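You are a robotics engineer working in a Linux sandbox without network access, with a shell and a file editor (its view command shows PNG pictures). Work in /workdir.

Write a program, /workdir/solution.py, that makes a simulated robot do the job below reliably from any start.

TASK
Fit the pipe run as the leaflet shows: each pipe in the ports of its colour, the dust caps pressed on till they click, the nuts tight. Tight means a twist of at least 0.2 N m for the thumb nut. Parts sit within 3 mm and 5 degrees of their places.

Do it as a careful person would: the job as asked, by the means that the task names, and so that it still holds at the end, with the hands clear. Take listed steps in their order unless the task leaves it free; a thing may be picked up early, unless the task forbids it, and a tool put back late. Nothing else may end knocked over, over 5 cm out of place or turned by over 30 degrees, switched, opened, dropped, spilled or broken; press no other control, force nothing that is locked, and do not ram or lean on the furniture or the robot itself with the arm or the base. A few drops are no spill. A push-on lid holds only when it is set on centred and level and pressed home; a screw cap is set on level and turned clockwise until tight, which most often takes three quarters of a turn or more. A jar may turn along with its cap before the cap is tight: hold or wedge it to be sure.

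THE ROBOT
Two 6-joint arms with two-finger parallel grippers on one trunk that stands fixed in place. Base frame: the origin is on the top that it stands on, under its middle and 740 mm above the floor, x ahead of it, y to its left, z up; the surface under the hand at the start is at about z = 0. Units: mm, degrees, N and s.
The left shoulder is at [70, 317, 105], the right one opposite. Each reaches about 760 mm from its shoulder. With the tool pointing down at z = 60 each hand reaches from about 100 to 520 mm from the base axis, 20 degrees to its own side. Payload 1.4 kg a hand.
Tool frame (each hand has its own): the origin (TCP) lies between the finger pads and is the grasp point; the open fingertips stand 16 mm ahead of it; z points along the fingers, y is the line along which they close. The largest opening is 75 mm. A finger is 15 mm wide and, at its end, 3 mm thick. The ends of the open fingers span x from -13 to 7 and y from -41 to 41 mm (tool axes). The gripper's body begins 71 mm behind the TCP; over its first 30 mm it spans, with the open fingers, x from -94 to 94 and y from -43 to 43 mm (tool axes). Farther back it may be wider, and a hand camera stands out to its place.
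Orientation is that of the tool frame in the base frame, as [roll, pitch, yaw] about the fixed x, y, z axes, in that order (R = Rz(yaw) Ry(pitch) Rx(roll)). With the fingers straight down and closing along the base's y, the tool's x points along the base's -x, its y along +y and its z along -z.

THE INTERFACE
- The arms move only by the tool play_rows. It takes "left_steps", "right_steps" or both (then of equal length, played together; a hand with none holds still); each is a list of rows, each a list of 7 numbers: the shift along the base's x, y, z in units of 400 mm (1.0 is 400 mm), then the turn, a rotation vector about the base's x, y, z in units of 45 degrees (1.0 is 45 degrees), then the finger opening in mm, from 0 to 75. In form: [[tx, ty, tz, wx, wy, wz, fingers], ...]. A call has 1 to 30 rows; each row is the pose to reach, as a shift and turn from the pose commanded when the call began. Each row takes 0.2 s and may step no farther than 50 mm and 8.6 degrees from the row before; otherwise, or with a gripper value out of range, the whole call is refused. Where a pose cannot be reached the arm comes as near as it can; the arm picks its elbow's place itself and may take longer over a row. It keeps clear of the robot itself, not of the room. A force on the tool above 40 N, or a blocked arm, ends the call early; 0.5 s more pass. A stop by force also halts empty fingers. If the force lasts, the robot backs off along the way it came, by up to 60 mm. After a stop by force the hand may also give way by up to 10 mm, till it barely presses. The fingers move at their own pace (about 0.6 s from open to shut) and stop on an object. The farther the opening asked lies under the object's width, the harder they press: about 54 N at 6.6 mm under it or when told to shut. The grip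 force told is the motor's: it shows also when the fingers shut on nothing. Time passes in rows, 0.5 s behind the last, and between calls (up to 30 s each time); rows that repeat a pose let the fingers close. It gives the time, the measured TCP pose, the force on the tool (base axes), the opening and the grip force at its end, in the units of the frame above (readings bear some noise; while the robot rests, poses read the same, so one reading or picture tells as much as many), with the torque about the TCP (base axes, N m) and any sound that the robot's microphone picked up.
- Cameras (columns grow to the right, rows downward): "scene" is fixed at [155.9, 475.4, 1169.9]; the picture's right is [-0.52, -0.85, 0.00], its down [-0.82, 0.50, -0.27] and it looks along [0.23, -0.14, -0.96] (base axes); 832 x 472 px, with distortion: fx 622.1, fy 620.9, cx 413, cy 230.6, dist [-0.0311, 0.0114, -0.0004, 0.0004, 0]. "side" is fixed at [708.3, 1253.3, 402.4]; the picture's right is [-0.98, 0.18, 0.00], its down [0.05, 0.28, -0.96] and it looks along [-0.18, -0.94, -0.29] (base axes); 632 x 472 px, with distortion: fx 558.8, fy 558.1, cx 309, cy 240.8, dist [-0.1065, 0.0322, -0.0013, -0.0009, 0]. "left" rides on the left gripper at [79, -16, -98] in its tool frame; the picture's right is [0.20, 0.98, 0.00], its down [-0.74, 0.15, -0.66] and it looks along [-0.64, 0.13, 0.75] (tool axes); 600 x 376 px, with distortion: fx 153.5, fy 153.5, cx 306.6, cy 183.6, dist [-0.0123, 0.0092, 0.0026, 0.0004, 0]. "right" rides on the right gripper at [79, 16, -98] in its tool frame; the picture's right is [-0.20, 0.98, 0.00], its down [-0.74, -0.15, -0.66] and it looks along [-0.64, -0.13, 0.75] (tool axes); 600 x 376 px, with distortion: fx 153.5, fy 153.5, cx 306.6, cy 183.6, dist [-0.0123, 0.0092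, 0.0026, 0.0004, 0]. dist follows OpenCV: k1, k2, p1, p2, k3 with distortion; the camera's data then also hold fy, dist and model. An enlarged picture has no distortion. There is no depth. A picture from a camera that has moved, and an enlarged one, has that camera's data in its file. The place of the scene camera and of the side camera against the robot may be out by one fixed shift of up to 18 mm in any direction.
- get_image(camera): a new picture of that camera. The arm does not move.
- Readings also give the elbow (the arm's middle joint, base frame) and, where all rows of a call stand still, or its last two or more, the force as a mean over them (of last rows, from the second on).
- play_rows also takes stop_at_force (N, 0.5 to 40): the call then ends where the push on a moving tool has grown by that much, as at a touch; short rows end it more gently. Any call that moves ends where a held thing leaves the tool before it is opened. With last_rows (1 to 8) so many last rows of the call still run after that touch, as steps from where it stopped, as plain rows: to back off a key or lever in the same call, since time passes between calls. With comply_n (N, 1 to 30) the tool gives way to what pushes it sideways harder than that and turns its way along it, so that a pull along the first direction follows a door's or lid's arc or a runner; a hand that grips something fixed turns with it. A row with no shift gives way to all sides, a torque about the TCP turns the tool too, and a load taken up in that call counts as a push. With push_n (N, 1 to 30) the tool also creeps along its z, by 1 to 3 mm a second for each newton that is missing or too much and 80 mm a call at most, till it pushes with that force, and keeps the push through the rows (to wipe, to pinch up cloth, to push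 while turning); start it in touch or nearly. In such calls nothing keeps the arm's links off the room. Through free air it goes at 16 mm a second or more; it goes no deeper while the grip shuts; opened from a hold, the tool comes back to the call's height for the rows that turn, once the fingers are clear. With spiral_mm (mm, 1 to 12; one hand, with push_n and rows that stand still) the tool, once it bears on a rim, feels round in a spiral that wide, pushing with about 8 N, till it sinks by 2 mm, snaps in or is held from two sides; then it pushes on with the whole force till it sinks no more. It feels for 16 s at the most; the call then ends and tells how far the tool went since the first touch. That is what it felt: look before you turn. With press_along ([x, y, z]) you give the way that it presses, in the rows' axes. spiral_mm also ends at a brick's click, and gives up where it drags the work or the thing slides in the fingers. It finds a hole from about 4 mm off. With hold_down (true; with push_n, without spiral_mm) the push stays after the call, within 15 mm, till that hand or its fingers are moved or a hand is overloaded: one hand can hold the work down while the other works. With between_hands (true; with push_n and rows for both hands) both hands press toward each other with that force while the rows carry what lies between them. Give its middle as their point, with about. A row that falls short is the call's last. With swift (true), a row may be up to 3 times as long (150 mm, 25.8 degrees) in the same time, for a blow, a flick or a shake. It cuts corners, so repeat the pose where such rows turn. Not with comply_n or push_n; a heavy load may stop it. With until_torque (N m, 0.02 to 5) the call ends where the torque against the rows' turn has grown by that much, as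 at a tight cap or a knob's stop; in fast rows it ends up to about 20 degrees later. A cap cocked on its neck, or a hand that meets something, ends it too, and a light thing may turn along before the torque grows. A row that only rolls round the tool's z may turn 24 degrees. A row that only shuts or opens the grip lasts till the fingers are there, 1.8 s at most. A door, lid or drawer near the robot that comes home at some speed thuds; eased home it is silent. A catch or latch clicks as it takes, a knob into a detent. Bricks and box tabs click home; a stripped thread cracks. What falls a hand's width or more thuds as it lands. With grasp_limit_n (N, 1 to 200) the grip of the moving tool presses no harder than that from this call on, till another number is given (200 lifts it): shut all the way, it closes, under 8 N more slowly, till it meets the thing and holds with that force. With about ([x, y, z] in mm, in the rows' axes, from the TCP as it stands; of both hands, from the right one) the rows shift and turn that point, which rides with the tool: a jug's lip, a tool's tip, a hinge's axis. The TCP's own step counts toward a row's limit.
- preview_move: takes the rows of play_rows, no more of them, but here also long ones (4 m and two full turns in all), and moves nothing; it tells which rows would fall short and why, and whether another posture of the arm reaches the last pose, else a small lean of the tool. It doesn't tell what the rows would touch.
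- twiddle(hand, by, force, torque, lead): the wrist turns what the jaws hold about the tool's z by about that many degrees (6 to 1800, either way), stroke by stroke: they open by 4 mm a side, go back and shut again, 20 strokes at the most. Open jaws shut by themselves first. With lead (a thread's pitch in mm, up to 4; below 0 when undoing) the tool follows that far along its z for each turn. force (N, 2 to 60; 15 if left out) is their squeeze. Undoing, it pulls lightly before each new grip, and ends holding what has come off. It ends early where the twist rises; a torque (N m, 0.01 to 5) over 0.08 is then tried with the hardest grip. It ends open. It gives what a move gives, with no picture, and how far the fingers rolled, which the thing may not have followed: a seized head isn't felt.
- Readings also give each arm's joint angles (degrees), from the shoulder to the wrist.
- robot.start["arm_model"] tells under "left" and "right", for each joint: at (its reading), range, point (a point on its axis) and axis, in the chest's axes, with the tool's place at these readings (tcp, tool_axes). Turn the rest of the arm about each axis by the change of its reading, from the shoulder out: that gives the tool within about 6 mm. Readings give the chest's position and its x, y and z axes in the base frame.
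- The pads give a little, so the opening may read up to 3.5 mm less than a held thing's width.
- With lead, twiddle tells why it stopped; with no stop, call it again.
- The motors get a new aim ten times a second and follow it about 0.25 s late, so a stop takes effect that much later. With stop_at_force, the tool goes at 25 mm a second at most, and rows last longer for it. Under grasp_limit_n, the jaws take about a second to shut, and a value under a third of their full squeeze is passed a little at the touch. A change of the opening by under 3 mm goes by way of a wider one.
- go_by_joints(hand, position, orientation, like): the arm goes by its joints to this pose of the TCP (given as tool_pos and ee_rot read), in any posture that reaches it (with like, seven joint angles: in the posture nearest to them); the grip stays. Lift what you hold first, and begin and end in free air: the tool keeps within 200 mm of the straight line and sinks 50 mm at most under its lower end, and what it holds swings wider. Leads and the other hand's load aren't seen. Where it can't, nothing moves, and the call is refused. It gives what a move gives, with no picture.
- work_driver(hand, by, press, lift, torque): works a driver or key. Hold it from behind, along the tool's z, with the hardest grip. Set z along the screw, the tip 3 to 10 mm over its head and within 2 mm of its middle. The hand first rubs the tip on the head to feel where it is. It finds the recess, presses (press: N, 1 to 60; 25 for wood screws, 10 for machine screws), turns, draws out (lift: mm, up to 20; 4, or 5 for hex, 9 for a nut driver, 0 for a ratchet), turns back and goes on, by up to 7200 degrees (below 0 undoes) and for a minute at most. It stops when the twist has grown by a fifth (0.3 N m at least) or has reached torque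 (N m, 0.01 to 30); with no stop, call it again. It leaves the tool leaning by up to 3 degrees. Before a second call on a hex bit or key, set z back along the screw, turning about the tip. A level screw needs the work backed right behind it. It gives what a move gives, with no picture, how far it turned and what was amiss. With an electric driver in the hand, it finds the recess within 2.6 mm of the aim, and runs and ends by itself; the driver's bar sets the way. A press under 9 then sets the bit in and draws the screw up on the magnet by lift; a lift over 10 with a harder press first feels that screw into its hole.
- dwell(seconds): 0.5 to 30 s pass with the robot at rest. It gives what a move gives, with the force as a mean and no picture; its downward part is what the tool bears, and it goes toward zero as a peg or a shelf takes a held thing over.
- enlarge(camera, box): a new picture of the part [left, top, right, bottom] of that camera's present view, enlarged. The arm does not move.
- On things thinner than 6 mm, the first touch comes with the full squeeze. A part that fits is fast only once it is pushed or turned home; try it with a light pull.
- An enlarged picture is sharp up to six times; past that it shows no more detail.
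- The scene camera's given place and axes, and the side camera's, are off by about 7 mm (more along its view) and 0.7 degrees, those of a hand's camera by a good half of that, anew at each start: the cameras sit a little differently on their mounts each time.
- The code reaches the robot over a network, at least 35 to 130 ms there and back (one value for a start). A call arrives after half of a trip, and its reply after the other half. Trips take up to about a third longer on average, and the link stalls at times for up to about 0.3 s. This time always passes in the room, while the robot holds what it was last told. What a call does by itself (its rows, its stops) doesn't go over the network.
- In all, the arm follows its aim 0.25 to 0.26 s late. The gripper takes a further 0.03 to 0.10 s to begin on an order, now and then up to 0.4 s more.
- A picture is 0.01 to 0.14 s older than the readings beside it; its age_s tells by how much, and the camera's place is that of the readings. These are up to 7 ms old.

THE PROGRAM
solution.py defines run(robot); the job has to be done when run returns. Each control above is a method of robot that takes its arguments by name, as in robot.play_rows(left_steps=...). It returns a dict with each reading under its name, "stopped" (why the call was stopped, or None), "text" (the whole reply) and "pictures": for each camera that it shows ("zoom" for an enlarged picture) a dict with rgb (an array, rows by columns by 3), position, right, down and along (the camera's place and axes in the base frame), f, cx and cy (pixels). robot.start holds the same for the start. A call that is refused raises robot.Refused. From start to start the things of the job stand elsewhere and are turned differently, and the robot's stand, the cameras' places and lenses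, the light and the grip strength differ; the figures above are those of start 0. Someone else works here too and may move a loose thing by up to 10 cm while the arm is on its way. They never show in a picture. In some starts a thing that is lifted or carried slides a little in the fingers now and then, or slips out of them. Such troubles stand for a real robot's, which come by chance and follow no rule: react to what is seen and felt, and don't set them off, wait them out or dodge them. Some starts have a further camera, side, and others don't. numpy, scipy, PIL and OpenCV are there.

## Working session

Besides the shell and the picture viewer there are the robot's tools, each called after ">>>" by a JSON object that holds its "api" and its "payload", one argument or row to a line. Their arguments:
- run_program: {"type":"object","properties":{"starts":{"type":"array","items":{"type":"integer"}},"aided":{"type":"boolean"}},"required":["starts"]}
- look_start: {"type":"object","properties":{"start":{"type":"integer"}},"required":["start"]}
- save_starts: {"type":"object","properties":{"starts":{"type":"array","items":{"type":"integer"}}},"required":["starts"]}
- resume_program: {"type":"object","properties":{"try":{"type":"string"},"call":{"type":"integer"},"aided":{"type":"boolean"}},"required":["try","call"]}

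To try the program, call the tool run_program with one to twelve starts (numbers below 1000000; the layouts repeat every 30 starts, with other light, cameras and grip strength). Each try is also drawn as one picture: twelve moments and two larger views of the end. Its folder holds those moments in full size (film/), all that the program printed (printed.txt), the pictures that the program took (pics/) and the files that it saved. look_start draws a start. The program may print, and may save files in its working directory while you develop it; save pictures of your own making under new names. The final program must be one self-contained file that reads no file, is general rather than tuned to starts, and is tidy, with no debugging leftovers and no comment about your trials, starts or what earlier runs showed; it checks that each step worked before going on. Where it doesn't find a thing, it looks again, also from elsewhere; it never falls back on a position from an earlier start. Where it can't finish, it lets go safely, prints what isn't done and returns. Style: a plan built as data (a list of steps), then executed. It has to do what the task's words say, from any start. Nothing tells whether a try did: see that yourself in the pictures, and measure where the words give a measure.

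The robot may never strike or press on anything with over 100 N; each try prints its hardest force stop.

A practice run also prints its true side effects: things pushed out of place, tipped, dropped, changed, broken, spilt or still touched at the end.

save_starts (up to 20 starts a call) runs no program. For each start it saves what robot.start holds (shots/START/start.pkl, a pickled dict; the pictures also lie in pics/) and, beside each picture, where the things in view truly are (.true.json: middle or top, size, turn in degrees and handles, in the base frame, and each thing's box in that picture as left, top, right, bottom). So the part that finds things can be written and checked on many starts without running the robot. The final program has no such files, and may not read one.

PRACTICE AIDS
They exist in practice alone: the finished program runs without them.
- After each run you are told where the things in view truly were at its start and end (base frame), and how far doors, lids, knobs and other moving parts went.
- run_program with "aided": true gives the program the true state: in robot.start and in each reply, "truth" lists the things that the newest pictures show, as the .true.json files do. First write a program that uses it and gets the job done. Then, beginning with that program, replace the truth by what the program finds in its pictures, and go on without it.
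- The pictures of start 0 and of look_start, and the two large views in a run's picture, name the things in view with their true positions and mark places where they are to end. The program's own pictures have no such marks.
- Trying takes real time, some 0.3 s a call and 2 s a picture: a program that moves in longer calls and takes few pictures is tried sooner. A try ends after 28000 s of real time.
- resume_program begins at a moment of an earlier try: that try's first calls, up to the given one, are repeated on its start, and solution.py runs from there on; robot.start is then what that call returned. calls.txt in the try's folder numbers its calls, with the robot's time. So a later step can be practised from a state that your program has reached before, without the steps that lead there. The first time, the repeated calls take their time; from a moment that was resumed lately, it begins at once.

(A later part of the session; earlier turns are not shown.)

```bash
cd /workdir && cat src/z_run.py && cat src/i_skills.py | head -330
```

```text
# ---------------------------------------------------------------- the job

PLAN = [
    ("press the dust caps on", cap_seats(), Handling.click_on),
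    ("lay the black blocks", block_seats("black"), Handling.push_on),
    ("plug in the short pipes", pipe_seats("yellow", "blue", "red"), Handling.push_on),
    ("lay the brown blocks", block_seats("brown"), Handling.push_on),
    ("plug in the long pipes", pipe_seats("purple", "green"), Handling.push_on),
    ("lay the cream blocks", block_seats("cream"), Handling.push_on),
    ("tighten the thumb nuts", nut_seats(), Handling.screw_on),
]


def run(robot):
    robot = Counted(robot)  #dbg
    todo = [(name, seat, skill) for name, seats, skill in PLAN for seat in seats]
    fitter = Fitter(robot, [seat.kind for _, seat, _ in todo])
    if RESUME:  #dbg
        fitter = dbg_load(RESUME, robot); del todo[:len(todo) - fitter.left]; fitter.get_bearings = fitter.find_parts = lambda: None  #dbg
    try:
        fitter.get_bearings()
        fitter.find_parts()
        while todo:
            fitter.left = len(todo); vars(fitter).pop("get_bearings", 0); vars(fitter).pop("find_parts", 0); dbg_snap(fitter, f"{19 - len(todo)} {todo[0][1].kind.name}")  #dbg
            _, seat, skill = todo[0]
            fitter.fill(seat, skill)
            todo.pop(0)
    except (Trouble, robot.Refused) as trouble:
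        print(f"Stopped, since {trouble}.")
    except Exception:  #dbg
        print(traceback.format_exc()[-400:]); dbg_save(); return  #dbg
    fitter.stand_back()
    print("Not done: " + "; ".join(dict.fromkeys(name for name, _, _ in todo)) + "." if todo else "The pipe run is fitted.")
    print(19 - len(todo), DBG["t"], DBG["pics"], round(time.time() - DBG["wall"]), sum("TROUBLE" in l for l in DBG["lines"])); dbg_save()  #dbg


# ---------------------------------------------------------------- handling the parts

PADS = np.array([(0.0, -6.0, 9.0), (0.0, 6.0, 9.0)])
JOINT_COARSENESS = np.array([30, 0.3, 4, 0.3, 0.3, 0.1])
SEARCH = np.array([(0, 0), (0, 0), (0, 1.5), (0, -1.5), (1.5, 0), (-1.5, 0), (0, 3), (0, -3), (2.2, 1.5), (-2.2, -1.5)])
THREAD_LENGTH, THREAD_PITCH = 7.0, 1.25
# Twists in N m. What the wrist tells includes about 0.1 of its own friction, so TIGHT is about twice what the nut needs.
STIFF, TIGHT, TIGHTENING = 0.25, 0.5, (0.45, 0.7, 0.7, 0.8, 0.8, 0.9, 0.9, 1.0, 1.0, 1.0)


class Lost(Trouble):
    """A thing is not where it was believed to be."""


def close_in(arm, errors, weight):
    """One small move that lessens errors(q), rows of x, y and z in mm, made with the joints that are best at it."""
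    now = errors(arm.q)
    rates = np.stack([(errors(arm.q + 0.1 * joint) - now) / 0.1 for joint in np.eye(6)], -1)
    A, b = (rates * np.array(weight)[:, None]).reshape(-1, 6), -(now * weight).ravel()
    arm.trim(np.linalg.solve(A.T @ A + np.diag(JOINT_COARSENESS ** 2), A.T @ b))


def squared(kind, held):
    """A thing's pose in the tool once the pads have turned its sides flat against them. A pipe stays as it is."""
    if kind.stand:
        return held
    normal = held[:3, np.abs(held[1, :3]).argmax()]
    flat = np.cross(normal, (0.0, 1.0, 0.0))
    swing = turn(np.degrees(np.arcsin(np.linalg.norm(flat))) * unit(flat) * np.sign(normal[1]))
    return pose(PADS.mean(0), swing) @ pose(-PADS.mean(0)) @ held


class Handling:
    """One carry as it is done: the arm takes the thing, and sets it down or guides it onto its seat."""

    def __init__(self, lookout, carry):
        self.lookout, self.scene, self.fixture = lookout, lookout.scene, lookout.fixture
        self.carry, self.arm, self.thing, self.kind = carry, carry.arm, carry.thing, carry.thing.kind
        self.width, self.planned = carry.grips.width, squared(self.kind, inv(carry.grip))
        self.goal, self.rise = inv(self.fixture.where()) @ carry.goal @ carry.grip @ self.planned, 0.0

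    def grasp_pose(self):
        return self.thing.where() @ self.carry.turn @ self.carry.grip

    def sight(self, shift, by_colour):
        """Looks at the loose thing, which may have been moved by about this much."""
        kind, thing = self.kind, self.thing
        self.scene.loosen(thing, resting_spread(kind, thing.where(), shift, shift / 2, (1 if kind.round else 9, 1, 0.1, 0.3, 0.1, 1)))
        least, sure = (0.35, 0.7 if kind.stand else 0.52) if by_colour else (0.33 + 0.07 * (shift > 1), 0.0)
        if not self.lookout.correct(self.arm, thing, self.lookout.snap(self.arm, thing), least, sure):
            raise Lost(f"the {kind.name} is not where it was")

    def take(self):
        """Brings the hand to the loose thing, looking as it comes, and closes on it."""
        arm = self.arm
        arm.set_grip(self.carry.grips.opening)
        self.lookout.travel(arm, arm.joints(backed(self.grasp_pose(), LOOK_FROM)))
        for _ in range(3):
            self.sight(3.0, not self.thing.examined)
            if np.linalg.norm(backed(self.grasp_pose(), LOOK_FROM)[:3, 3] - arm.where()[:3, 3]) < 8:
                break
            arm.glide(backed(self.grasp_pose(), LOOK_FROM))
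        arm.glide(backed(self.grasp_pose(), LOOK_CLOSE))
        self.sight(0.4, False)
        self.grasp(self.grasp_pose(), self.carry.grip)

    def lift(self):
        self.arm.glide(raised(self.arm.where(), LIFT), stride=CREEP)

    def reach(self, tool):
        """Brings the open fingers to this pose, from behind it."""
        arm, behind = self.arm, backed(tool, LOOK_CLOSE)
        if np.linalg.norm(behind[:3, 3] - arm.where()[:3, 3]) > 6:
            arm.glide(behind, stride=8)
        for _ in range(3):
            if np.abs(place(inv(tool) @ arm.where(), PADS.mean(0))[:2]).max() > 2.5:
                close_in(arm, lambda q: place(arm.where(q), PADS) - place(behind, PADS), (0.7, 0.7, 0.7))
        arm.glide(backed(tool, 0.6 * LOOK_CLOSE), backed(tool, 1.0), stride=8)
        for _ in range(5):
            miss = (place(arm.where(), PADS) - place(tool, PADS)).mean(0)
            dbg("grasp miss", miss, "push", arm.push())  #dbg
            if abs(miss[2]) < 1.2 and np.linalg.norm(miss) < 2.2 or arm.push() > 6:
                break
            close_in(arm, lambda q: place(arm.where(q), PADS) - place(tool, PADS), (0.7, 0.7, 0.7))
        if np.linalg.norm(miss) > 4:
            raise Trouble(f"something is in the way of the fingers at the {self.kind.name}")

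    def grasp(self, tool, grip_pose):
        arm, kind = self.arm, self.kind
        self.reach(tool)
        off = nudge_of(inv(arm.where()) @ tool) * (1, 0, 1, kind.stand > 0, 1, 0)
        arm.set_grip(0)
        dbg("closed", arm.width, arm.squeeze, "off", off)  #dbg
        if not self.holding():
            raise Lost(f"the fingers missed the {kind.name}")
        self.scene.put(self.thing, nudge(off) @ squared(kind, inv(grip_pose)), arm, np.zeros((6, 6)))
        self.scene.loosen(self.thing, self.play_in_grip(1.0, 1.2) + spread_of(0, 0, 0, 0.6 * (kind.stand > 0), 0, 0))

    def holding(self):
        return abs(self.arm.width - self.width + 1) < 3.5 and self.arm.squeeze > 8

    def play_in_grip(self, shift, swing):
        """The spread of a thing that may have slid this far between the pads, and swung about the closing line."""
        to_thing = carry_over(inv(self.thing.pose) @ pose(PADS.mean(0)))
        return to_thing @ spread_of(shift, 0.3, 0.8 * shift, 0.5, swing, 0.5) @ to_thing.T

    def check_hold(self):
        """Looks at how the thing sits in the fingers, and tells whether it has slid."""
        arm, thing, before = self.arm, self.thing, self.thing.where()
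        if not self.holding():
            raise Lost(f"the {self.kind.name} slipped out")
        picture = self.lookout.snap(arm, thing, thing.kind.around(before, 8))
        fits = []
        for slack in ((3, 3), (7, 12)):
            if not fits or fits[0].support < 0.55:
                loose = self.play_in_grip(*slack) + spread_of(0, 0, 0, (slack[1] - 3) * (self.kind.stand > 0), 0, 0)
                fits.append(fit_body([self.scene.view(arm, picture, thing)], thing.solids(), before, loose))
        fit = fits[-1] if fits[-1].support > fits[0].support + 0.05 else fits[0]
        moves = place(fit.pose, self.kind.tips) - place(before, self.kind.tips)
        across = np.linalg.norm(np.cross(moves, unit(place(before, self.kind.tips) - arm.camera()[:3, 3])), axis=1).max()
        slid = fit.support > 0.3 and across > 1.5
        dbg("hold", "across", across, "sup", fit.support, nudge_of(inv(before) @ fit.pose), "SLID" * int(slid))  #dbg
        if slid:
            self.scene.put(thing, inv(arm.where()) @ fit.pose, arm, self.play_in_grip(2, 2))
        self.lookout.correct(arm, thing, picture, 0.25)
        return slid

    def check_reach(self):
        """Makes sure that the thing, as it now sits in the fingers, is held well and can be brought to its goal."""
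        off = nudge_of(pose(-PADS.mean(0)) @ self.thing.pose @ inv(self.planned) @ pose(PADS.mean(0)))
        space = Space(self.scene, self.arm, self.width + 4, (self.thing,), None, CAUTIONS[3])
        ends = self.arm.joints(np.array([self.tool_at(0), self.tool_at(self.rise + HOVER)]))
        dbg("off plan", off, "room", joint_room(ends), "gap", space.gaps(ends[0]) if joint_room(ends[0]) > -9 else None)  #dbg
        loosely = off[2] > 5 or self.kind.round and abs(off[0]) > 5
        if loosely or joint_room(ends).min() < -2 or space.gaps(ends[0]).min() < -3:
            raise Trouble(f"the {self.kind.name} sits badly in the fingers")

    def misses(self, q=None):
        """How far each tip of the held thing lies from where it is to end, in the goal's level frame."""
        now = inv(self.fixture.where()) @ self.arm.where(q) @ self.thing.pose
        return (place(now, self.kind.tips) - place(self.goal, self.kind.tips)) @ self.kind.level_frame(self.goal)[:3, :3]

    def height(self):
        return self.misses()[:, 2].max()

    def tool_at(self, height, yaw=0.0):
        return self.fixture.where() @ raised(self.goal, height) @ flat_pose(0, 0, 0, yaw) @ inv(self.thing.pose)

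    def sight_fixture(self, points):
        return self.lookout.correct(self.arm, self.fixture, self.lookout.snap(self.arm, self.fixture, points), 0.3)

    def take_aim(self):
        """Looks at the held thing and at its seat."""
        if self.check_hold():
            self.check_reach()
        points = np.vstack([self.kind.around(self.fixture.where() @ self.goal, 45), self.kind.around(self.thing.where(), 5)])
        if not self.sight_fixture(points) and not self.sight_fixture(None):
            raise Trouble("the base plate does not show where it should")

    def step_to(self, height, aside=0.0):
        wanted = np.c_[aside + np.zeros((len(self.kind.tips), 2)), np.full(len(self.kind.tips), height)]
        close_in(self.arm, lambda q: self.misses(q) - wanted, (1.0, 1.0, 0.5))
        dbg("step", height, "miss", self.misses().ravel(), "lag", self.arm.aim - self.arm.q, "F", self.arm.force, "push", self.arm.push())  #dbg

    def line_up(self, aside):
        """Brings the tips just over their holes or pins, or this far beside them."""
        for _ in range(3):
            misses = self.misses()
            if np.abs(misses[:, :2]).max() > 5 or np.abs(misses[:, 2] - self.rise - 6).max() > 5.5:
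                self.arm.glide(self.tool_at(self.rise + 7), stride=CREEP)
                self.take_aim()
        for _ in range(6):
            misses = self.misses()
            if np.abs(misses[:, :2] - aside).max() < 0.4 and np.abs(misses[:, 2] - self.rise - 2.5).max() < 2:
                break
            self.step_to(np.clip(misses[:, 2].mean(), self.rise + 2, self.rise + 3), aside)

    def sink(self, height, aside, force):
        """Lowers the thing by small steps until it is down to this height or bears on something with this force."""
        for _ in range(14):
            before = self.misses()[:, 2].mean()
            self.step_to(before - 2, aside)
            if self.height() < height or self.arm.push() > force and self.misses()[:, 2].mean() > before - 1:
                break

    def is_over(self, seat):
        """Whether the held thing is on its holes or pins already. If so, it is to end turned as it is."""
        now = inv(self.fixture.where()) @ self.thing.where()
        goal = max(seat.pose @ self.kind.turns, key=lambda T: T[:3, 0] @ now[:3, 0])
        off = place(inv(goal) @ now, self.kind.tips) - self.kind.tips
        over = tilt_of(now) < 12 and np.abs(off[:, :2]).max() < 4 and off[:, 2].max() < seat.rise + 2
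        if over:
            self.goal = goal
        return over

    def enter(self, seat, attempt):
        """Brings the thing over its seat, and tries there and then beside there, until the attempt finds no tip blocked."""
        self.rise, blocked = seat.rise, np.ones(len(self.kind.tips), bool)
        if self.is_over(seat) and not attempt(0.0).any():
            return
        self.lift()
        self.withdraw(HOVER)
        self.check_hold()
        self.check_reach()
        self.lookout.travel(self.arm, self.arm.joints(self.tool_at(self.rise + HOVER)))
        self.take_aim()
        for x, y in SEARCH:
            aside = np.c_[x + 0 * blocked, y * blocked]
            self.line_up(aside)
            blocked = attempt(aside)
            if not blocked.any():
                return
            dbg("ON RIM", x, y, self.misses().ravel())  #dbg
            self.withdraw(7)
            self.take_aim()
        raise Trouble(f"the {self.kind.name} does not go on")

    def slip_in(self, aside):
        """Lowers the tips into their holes or over their pins, and tells which of them are blocked."""
        entered = self.rise - (6 if self.kind.round else 4)
        self.sink(entered - 3, aside, 4.5)
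        if not self.kind.round:
            self.check_hold()
        misses = self.misses()
        return (misses[:, 2] > entered) | (np.linalg.norm(misses[:, :2], axis=1) > 4.5)

    def withdraw(self, clear):
        """Lifts the held thing until its tips are this far above their holes or pins."""
        for _ in range(8):
            misses = self.misses()
            if misses[:, 2].min() > self.rise + clear - 3 or np.abs(misses[:, :2]).max() > 15:
                break
            self.arm.glide(self.tool_at(min(self.rise + clear, misses[:, 2].mean() + 20)), stride=CREEP)

    def lower(self):
        """Slides the thing down its guides to just above its seat."""
        stalls = 0
        while self.height() > 7:
            before = self.height()
            self.arm.glide(self.tool_at(max(2.0, before - 20)), stride=CREEP)
            dbg("lower", self.misses().ravel(), "push", self.arm.push())  #dbg
            stalls += self.height() > before - 2
            if stalls > 3:
                raise Trouble(f"the {self.kind.name} jams")

    def clicks(self):
        """What has been heard of a catch: True each time that it took, and False each time that it popped open."""
        return ["pop" not in sound for sound in self.arm.sounds if any(word in sound for word in ("snap", "click", "pop"))]

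    def clicked(self):
        return self.clicks()[-1:] == [True]

    def press(self, forces, done):
        for force in forces:
            self.arm.bear(force)
            dbg("press", force, self.misses().ravel(), "F", self.arm.force, "push", self.arm.push(), self.arm.sounds)  #dbg
            if done():
                break

    def let_go(self, above=0.0):
        self.scene.put(self.thing, raised(self.goal, above), self.fixture, spread_of(0.4, 0.4, 0.7, 0.3, 0.3, 0.3))
        self.arm.bear(0)
        self.arm.set_grip(self.width + 2 * LET_GO)

    def gap_to_seat(self):
        """Draws back, and sees how far the thing stands above its seat."""
        arm, thing = self.arm, self.thing
        for back in (LIFT, 15.0):
            arm.draw_back(back)
            self.scene.put(thing, self.goal, self.fixture, spread_of(0.5, 0.5, 3.5, 1, 1 if self.kind.round else 2, 0.3))
            oriented = self.sight_fixture(self.kind.around(thing.where(), 45))
            if (oriented or back < LIFT) and self.lookout.correct(arm, thing, self.lookout.snap(arm, thing), 0.35):
                gaps = place(inv(self.goal) @ thing.pose, self.kind.tips)[:, 2] - self.kind.tips[:, 2]
                dbg("SEATED", self.kind.name, gaps)  #dbg
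                return gaps.max()
        raise Lost(f"the {self.kind.name} is not on its seat")

    def seat_with(self, seat, press_home, is_fast=lambda attempt: True):
        """Puts the thing on its seat, and takes hold of it again for as long as it is not home."""
        for attempt in range(4):
            self.enter(seat, self.slip_in)
            self.lower()
            press_home(attempt)
            held = self.thing.pose
            self.let_go()
            if self.gap_to_seat() < 2 + 0.4 * attempt and is_fast(attempt):
                self.scene.put(self.thing, self.goal, self.fixture, spread_of(0.4, 0.4, 0.7, 0.3, 0.3, 0.3))
                return
            self.grasp(self.thing.where() @ inv(held), inv(held))
        raise Trouble(f"the {self.kind.name} does not go home")

    def push_on(self, seat):
        def press_home(attempt):
            self.press((3, 6, 10) if attempt == 0 else (6, 12, 18), lambda: attempt == 0 and self.height() < 1)
        self.seat_with(seat, press_home)

    def click_on(self, seat):
        def press_home(_):
            self.press((5, 9, 13, 18, 26), self.clicked)
            self.arm.bear(4)
        self.arm.sounds.clear()
        self.seat_with(seat, press_home, lambda attempt: self.clicked() or attempt > 1 and not self.clicks())

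    def catch_thread(self, aside):
        """Rests the nut on its stud, turns it a little, and tells by a light pull whether it is still loose."""
        arm = self.arm
        self.sink(self.rise - 4, aside, 3.0)
        try:
            arm.follow([arm.joints(self.tool_at(self.height() - 3, yaw)) for yaw in np.arange(-7.5, -61, -7.5)], SLOW, 8.0)
            rest = self.height()
            arm.glide(self.tool_at(rest + 8, -60), stride=CREEP)
        except Slipped:
            return np.array([False])
        dbg("nut pulled", rest, self.height() - rest, arm.force, arm.sounds)  #dbg
        return np.array([self.height() > rest + 4.5])

    def holds_twist(self):
        """Twists the nut with the hardest grip, and tells whether it stands against that."""
        arm = self.arm
        arm.set_grip(0)
        if not self.holding():
            raise Lost("the thumb nut is not on its stud")
        for twist in TIGHTENING:
            before = arm.q[5]  #dbg
            try:
                arm.bear(0, twist)
            except Slipped:
                return True
```

```bash
cd /workdir && sed -n 330,520p src/i_skills.py; cat build.py
```

```text
                return True
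            dbg("twist", twist, "turned", before - arm.q[5], "lag", (arm.q - arm.aim)[5], arm.twist())  #dbg
            if arm.twist() > TIGHT or arm.twist() < 0.25 * twist:
                break
        return arm.twist() > 0.85 * TIGHT

    def turn_along(self, path):
        """Turns the nut through these readings with a light grip, and tells whether it has grown stiff."""
        try:
            self.arm.follow(list(path), SLOW + 4, 8.0)
        except Slipped:
            return True
        dbg("turned", "twist", self.arm.twist(), "M", DBG["plays"][-1]["moment"], self.arm.width, self.arm.squeeze)  #dbg
        return self.arm.twist() > STIFF

    def take_up_stroke(self):
        """Brings the open fingers of the arm that turns it best around the nut. Gives the stroke in the base plate's frame."""
        nut, opening = self.thing, self.kind.width + 2 * SIDE_ROOM
        middle = self.fixture.where() @ raised(self.goal, THREAD_LENGTH / 2)
        self.arm.draw_back(LIFT)
        strokes = {arm: best_stroke(Space(self.scene, arm, opening, (nut,)), self.kind, middle) for arm in self.scene.arms}
        self.arm = arm = max(strokes, key=lambda each: strokes[each][1] * (1.5 if each is self.arm else 1.0))
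        if strokes[arm][0] is None:
            raise Trouble("no room to turn the thumb nut")
        stroke = inv(self.fixture.where()) @ strokes[arm][0]
        dbg("stroke", arm.hand, len(stroke), turn_of(stroke[0, :3, :3] @ TOOL_DOWN))  #dbg
        arm.set_grip(opening)
        self.lookout.travel(arm, arm.joints(backed(self.fixture.where() @ stroke[0], LIFT)))
        self.sight_fixture(self.kind.around(nut.where(), 70))
        self.scene.put(nut, raised(self.goal, THREAD_LENGTH), self.fixture, spread_of(0.4, 0.4, 3, 0.3, 0.3, 0.3))
        self.lookout.correct(arm, nut, self.lookout.snap(arm, nut), 0.35)
        self.reach(self.fixture.where() @ stroke[0])
        return stroke

    def tighten(self):
        """Runs the nut down stroke by stroke with a grip that slips before it can do harm, and then twists it tight."""
        stroke, arm = self.take_up_stroke(), self.arm
        back, forth = (arm.joints(raised(self.fixture.where() @ stroke, by)) for by in (0.0, -1.0))
        turns, stiff = 0.0, False

        def step_reached():
            return int(np.abs(back - arm.q).max(1).argmin())
        while turns < THREAD_LENGTH / THREAD_PITCH + 4:
            if (stiff or turns > THREAD_LENGTH / THREAD_PITCH + 1) and self.holds_twist():
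                return
            arm.set_grip(self.kind.width - 3.5)
            if not self.holding():
                raise Lost("the thumb nut is not on its stud")
            rest = forth[min(step_reached() + 1, len(forth) - 1):]
            stiff = any(self.turn_along(piece) for piece in np.array_split(rest, 1 if turns < 4.3 else (len(rest) + 8) // 9))
            turns += max(1, step_reached()) * STROKE_STEP / 360
            dbg("turns", turns, stiff)  #dbg
            arm.set_grip(self.kind.width + 2 * SIDE_ROOM)
            arm.follow(list(back[max(0, step_reached() - 1)::-1]), SLOW + 4, 8.0)
        raise Trouble("the thumb nut does not come tight")

    def screw_on(self, seat):
        self.enter(seat, self.catch_thread)
        for _ in range(3):
            self.let_go(THREAD_LENGTH)
            tight = False
            try:
                self.tighten()
                tight = True
                self.let_go()
                if self.gap_to_seat() < 3:
                    return
            except Trouble as trouble:
                dbg("TROUBLE nut", trouble)  #dbg
                if tight and isinstance(trouble, Lost):
                    return
                if isinstance(trouble, Lost):
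                    raise
                self.arm.bad_postures.append(self.arm.q)
        raise Trouble("the thumb nut does not go down tight")

    def set_down(self, upright):
        """Lowers the thing onto the bench, where it is to stand upright or else to tip over as it will."""
        arm, thing, kind = self.arm, self.thing, self.kind
        self.check_hold()
        self.lookout.travel(arm, arm.joints(self.tool_at(LIFT)))
        self.check_hold()
        arm.glide(self.tool_at(LIFT - 10), self.tool_at(5), stride=CREEP)
        self.sink(-12, self.misses()[:, :2], 2.5)
        T = thing.where()
        dbg("set down", self.misses().ravel(), tilt_of(T))  #dbg
        arm.bear(0)
        T = flat_pose(*T[:2, 3], kind.stand, yaw_of(T)) if upright else T
        self.scene.put(thing, T, None, resting_spread(kind, T, 3, 1))
        arm.set_grip(self.width + 2 * (SIDE_ROOM if upright else LET_GO))
        arm.draw_back(LOOK_FROM)

    def put_aside(self):
        """Takes the held thing off its guides, if it is on them, and sets it down on a free spot."""
        self.withdraw(HOVER)
        self.check_hold()
        self.goal, self.rise = inv(self.fixture.where()) @ spot_for_held(self.scene, self.fixture, self.thing, self.width), 0.0
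        self.set_down(False)


class Fitter(Seeker):
    """Fits the parts one after another, and picks up again after what goes wrong."""

    handling, doubted = None, ()

    def find_parts(self):
        self.survey()
        for part in self.missing():
            self.seek(part)

    def loose(self, kind):
        """The parts of this kind that are still to be fitted and whose places are known, of which there must be one."""
        wanted = [part for part in self.parts if part.kind is kind and part.parent is None]
        if not set(wanted) & set(self.scene.things):
            self.seek(wanted[0])
        if not set(wanted) & set(self.scene.things):
            self.survey()
        found = [part for part in wanted if part in self.scene.things]
        if not found:
            raise Trouble(f"no {kind.name} was found")
        return found

    def advance(self, seat, skill):
        """Does the next carry that this seat calls for, and tells whether the seat is filled."""
        self.doubted = self.loose(seat.kind)
        carry, final = best_carry(self.scene, self.fixture, self.doubted, seat)
        dbg("carry", carry.thing.kind.name, carry.arm.hand, carry.thing.kind.families.index(carry.grips), turn_of(carry.grip[:3, :3] @ TOOL_DOWN), carry.grip[:3, 3], "from", carry.thing.where()[:3, 3].round(), "to", carry.goal[:3, 3].round(), "tilt", tilt_of(carry.goal))  #dbg
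        upright = tilt_of(carry.goal) < 1 and not carry.thing.examined
        self.handling, self.doubted = Handling(self, carry), [carry.thing]
        self.handling.take()
        if final:
            skill(self.handling, seat)
        else:
            self.handling.lift()
            self.handling.set_down(upright)
        self.handling, self.doubted = None, ()
        if not final and not upright:
            self.seek(carry.thing)
        return final

    def fill(self, seat, skill):
        """Brings a part to this seat and makes it fast there."""
        mishaps = 0
        for _ in range(24):
            try:
                self.recover(mishaps)
                if self.advance(seat, skill):
                    return
            except Trouble as trouble:
                dbg("TROUBLE", type(trouble).__name__, trouble)  #dbg
                self.arms[0].robot.get_image(camera="scene")  #dbg
                mishaps += 1 if self.handling else 3
                if mishaps > 8 or self.handling and self.handling.thing.parent is self.fixture and not isinstance(trouble, Lost):
                    raise
                if self.handling and not isinstance(trouble, Slipped):
                    self.handling.arm.bad_postures.append(self.handling.arm.q)
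        raise Trouble(f"the {seat.kind.name} could not be fitted")

    def free_hand(self):
        """Empties the hand after a carry that went wrong, and draws it back."""
        arm, thing = self.handling.arm, self.handling.thing
        if thing.parent is arm and self.handling.holding():
            self.handling.put_aside()
        opening, self.handling = self.handling.width + 2 * LET_GO, None
        if thing.parent is arm:
            self.forget(thing)
        arm.set_grip(max(arm.width + 6, opening))
        if arm.where()[2, 3] < 160:
            arm.draw_back(LIFT)

    def recover(self, mishaps):
        """Looks for what was to be carried when something went wrong, and for its neighbours too if that was not the first time."""
        if self.handling:
            self.free_hand()
        doubted, self.doubted = self.doubted, ()
        for thing in doubted:
            self.seek(thing)
            for part in self.parts * (mishaps % 2 == 0):
                if part not in doubted and part.parent is None and np.linalg.norm(part.where()[:3, 3] - thing.where()[:3, 3]) < 130:
                    self.seek(part)

    def stand_back(self):
        """Sets down what a hand still holds, and takes both hands away from the work."""
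        for tidy in [self.free_hand] * bool(self.handling) + [lambda arm=arm: self.travel(arm, arm.rest) for arm in self.arms]:
            try:
                tidy()
            except Trouble as trouble:
                print(f"While standing back: {trouble}.")
import sys,glob,pickle,base64
# python3 build.py [tail.py|final] [rundir call]: library + tail -> solution.py ; with rundir+call embeds that snapshot as RESUME
a=sys.argv[1:];final=a[:1]==['final']
files=sorted(glob.glob('/workdir/src/[a-%s]_*.py'%('x' if final else 'y')))
src=''.join(open(f).read() for f in files)
if not final:
    if len(a)>2:
        S=pickle.load(open(f'/workdir/runs/{a[1]}/log.pkl','rb'))['snaps'][int(a[2])];print(S[0])
        src+=f"\nRESUME = base64.b64decode({base64.b64encode(S[1])!r})\nDBG['calls'] = {int(a[2])}\n"
    else: src+="\nRESUME = None\n"
src+=open(a[0] if a and not final else '/workdir/src/z_run.py').read()
if final: src=''.join(l for l in src.splitlines(True) if '#dbg' not in l)
open('/workdir/solution.py','w').write(src);compile(src,'solution.py','exec');print(len(src.splitlines()),'lines')
```

```bash
cd /workdir && python3 build.py && grep -n "PLAN = " solution.py && tail -5 solution.py | cut -c1-150 && cat t58.py
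```

```text
2775 lines
2744:PLAN = [
    except Exception:  #dbg
        print(traceback.format_exc()[-400:]); dbg_save(); return  #dbg
    fitter.stand_back()
    print("Not done: " + "; ".join(dict.fromkeys(name for name, _, _ in todo)) + "." if todo else "The pipe run is fitted.")
    print(19 - len(todo), DBG["t"], DBG["pics"], round(time.time() - DBG["wall"]), sum("TROUBLE" in l for l in DBG["lines"])); dbg_save()  #dbg
# summary of a full run: python3 t58.py 017
import glob,re,sys,pickle,collections
import numpy as np
for d in sorted(glob.glob(f'runs/{sys.argv[1]}_start*'),key=lambda d:int(d.split('start')[1])):
    L=open(d+'/log.txt').read().splitlines();P=pickle.load(open(d+'/log.pkl','rb'))['plays']
    heard=collections.Counter(re.sub(r'[\d.]+','',l[6:]).strip()[:22] for p in P for l in p['text'].splitlines() if l.startswith('heard'))
    tw=[];last=None
    for l in L:
        if '] twist' in l: last=l.split()[-1]
        if 'STOPPED' in l and 'left the tool' in l: last=(last or '')+'s'
        if 'SEATED thumb' in l: tw.append(last);last=None
    seated=[float(max(map(float,re.search(r'\[([^\]]*)\]$',l).group(1).split()))) for l in L if 'SEATED' in l]
    print(d[5:],dict(heard),'twist',*tw,'rim',sum('ON RIM' in l for l in L),'seat %.1f n%d'%(max(seated),len(seated)),'Fmax %.0f'%max(np.linalg.norm(p['force']) for p in P),'carries',sum(' carry ' in l for l in L),'troubles',sum('TROUBLE' in l for l in L))
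```

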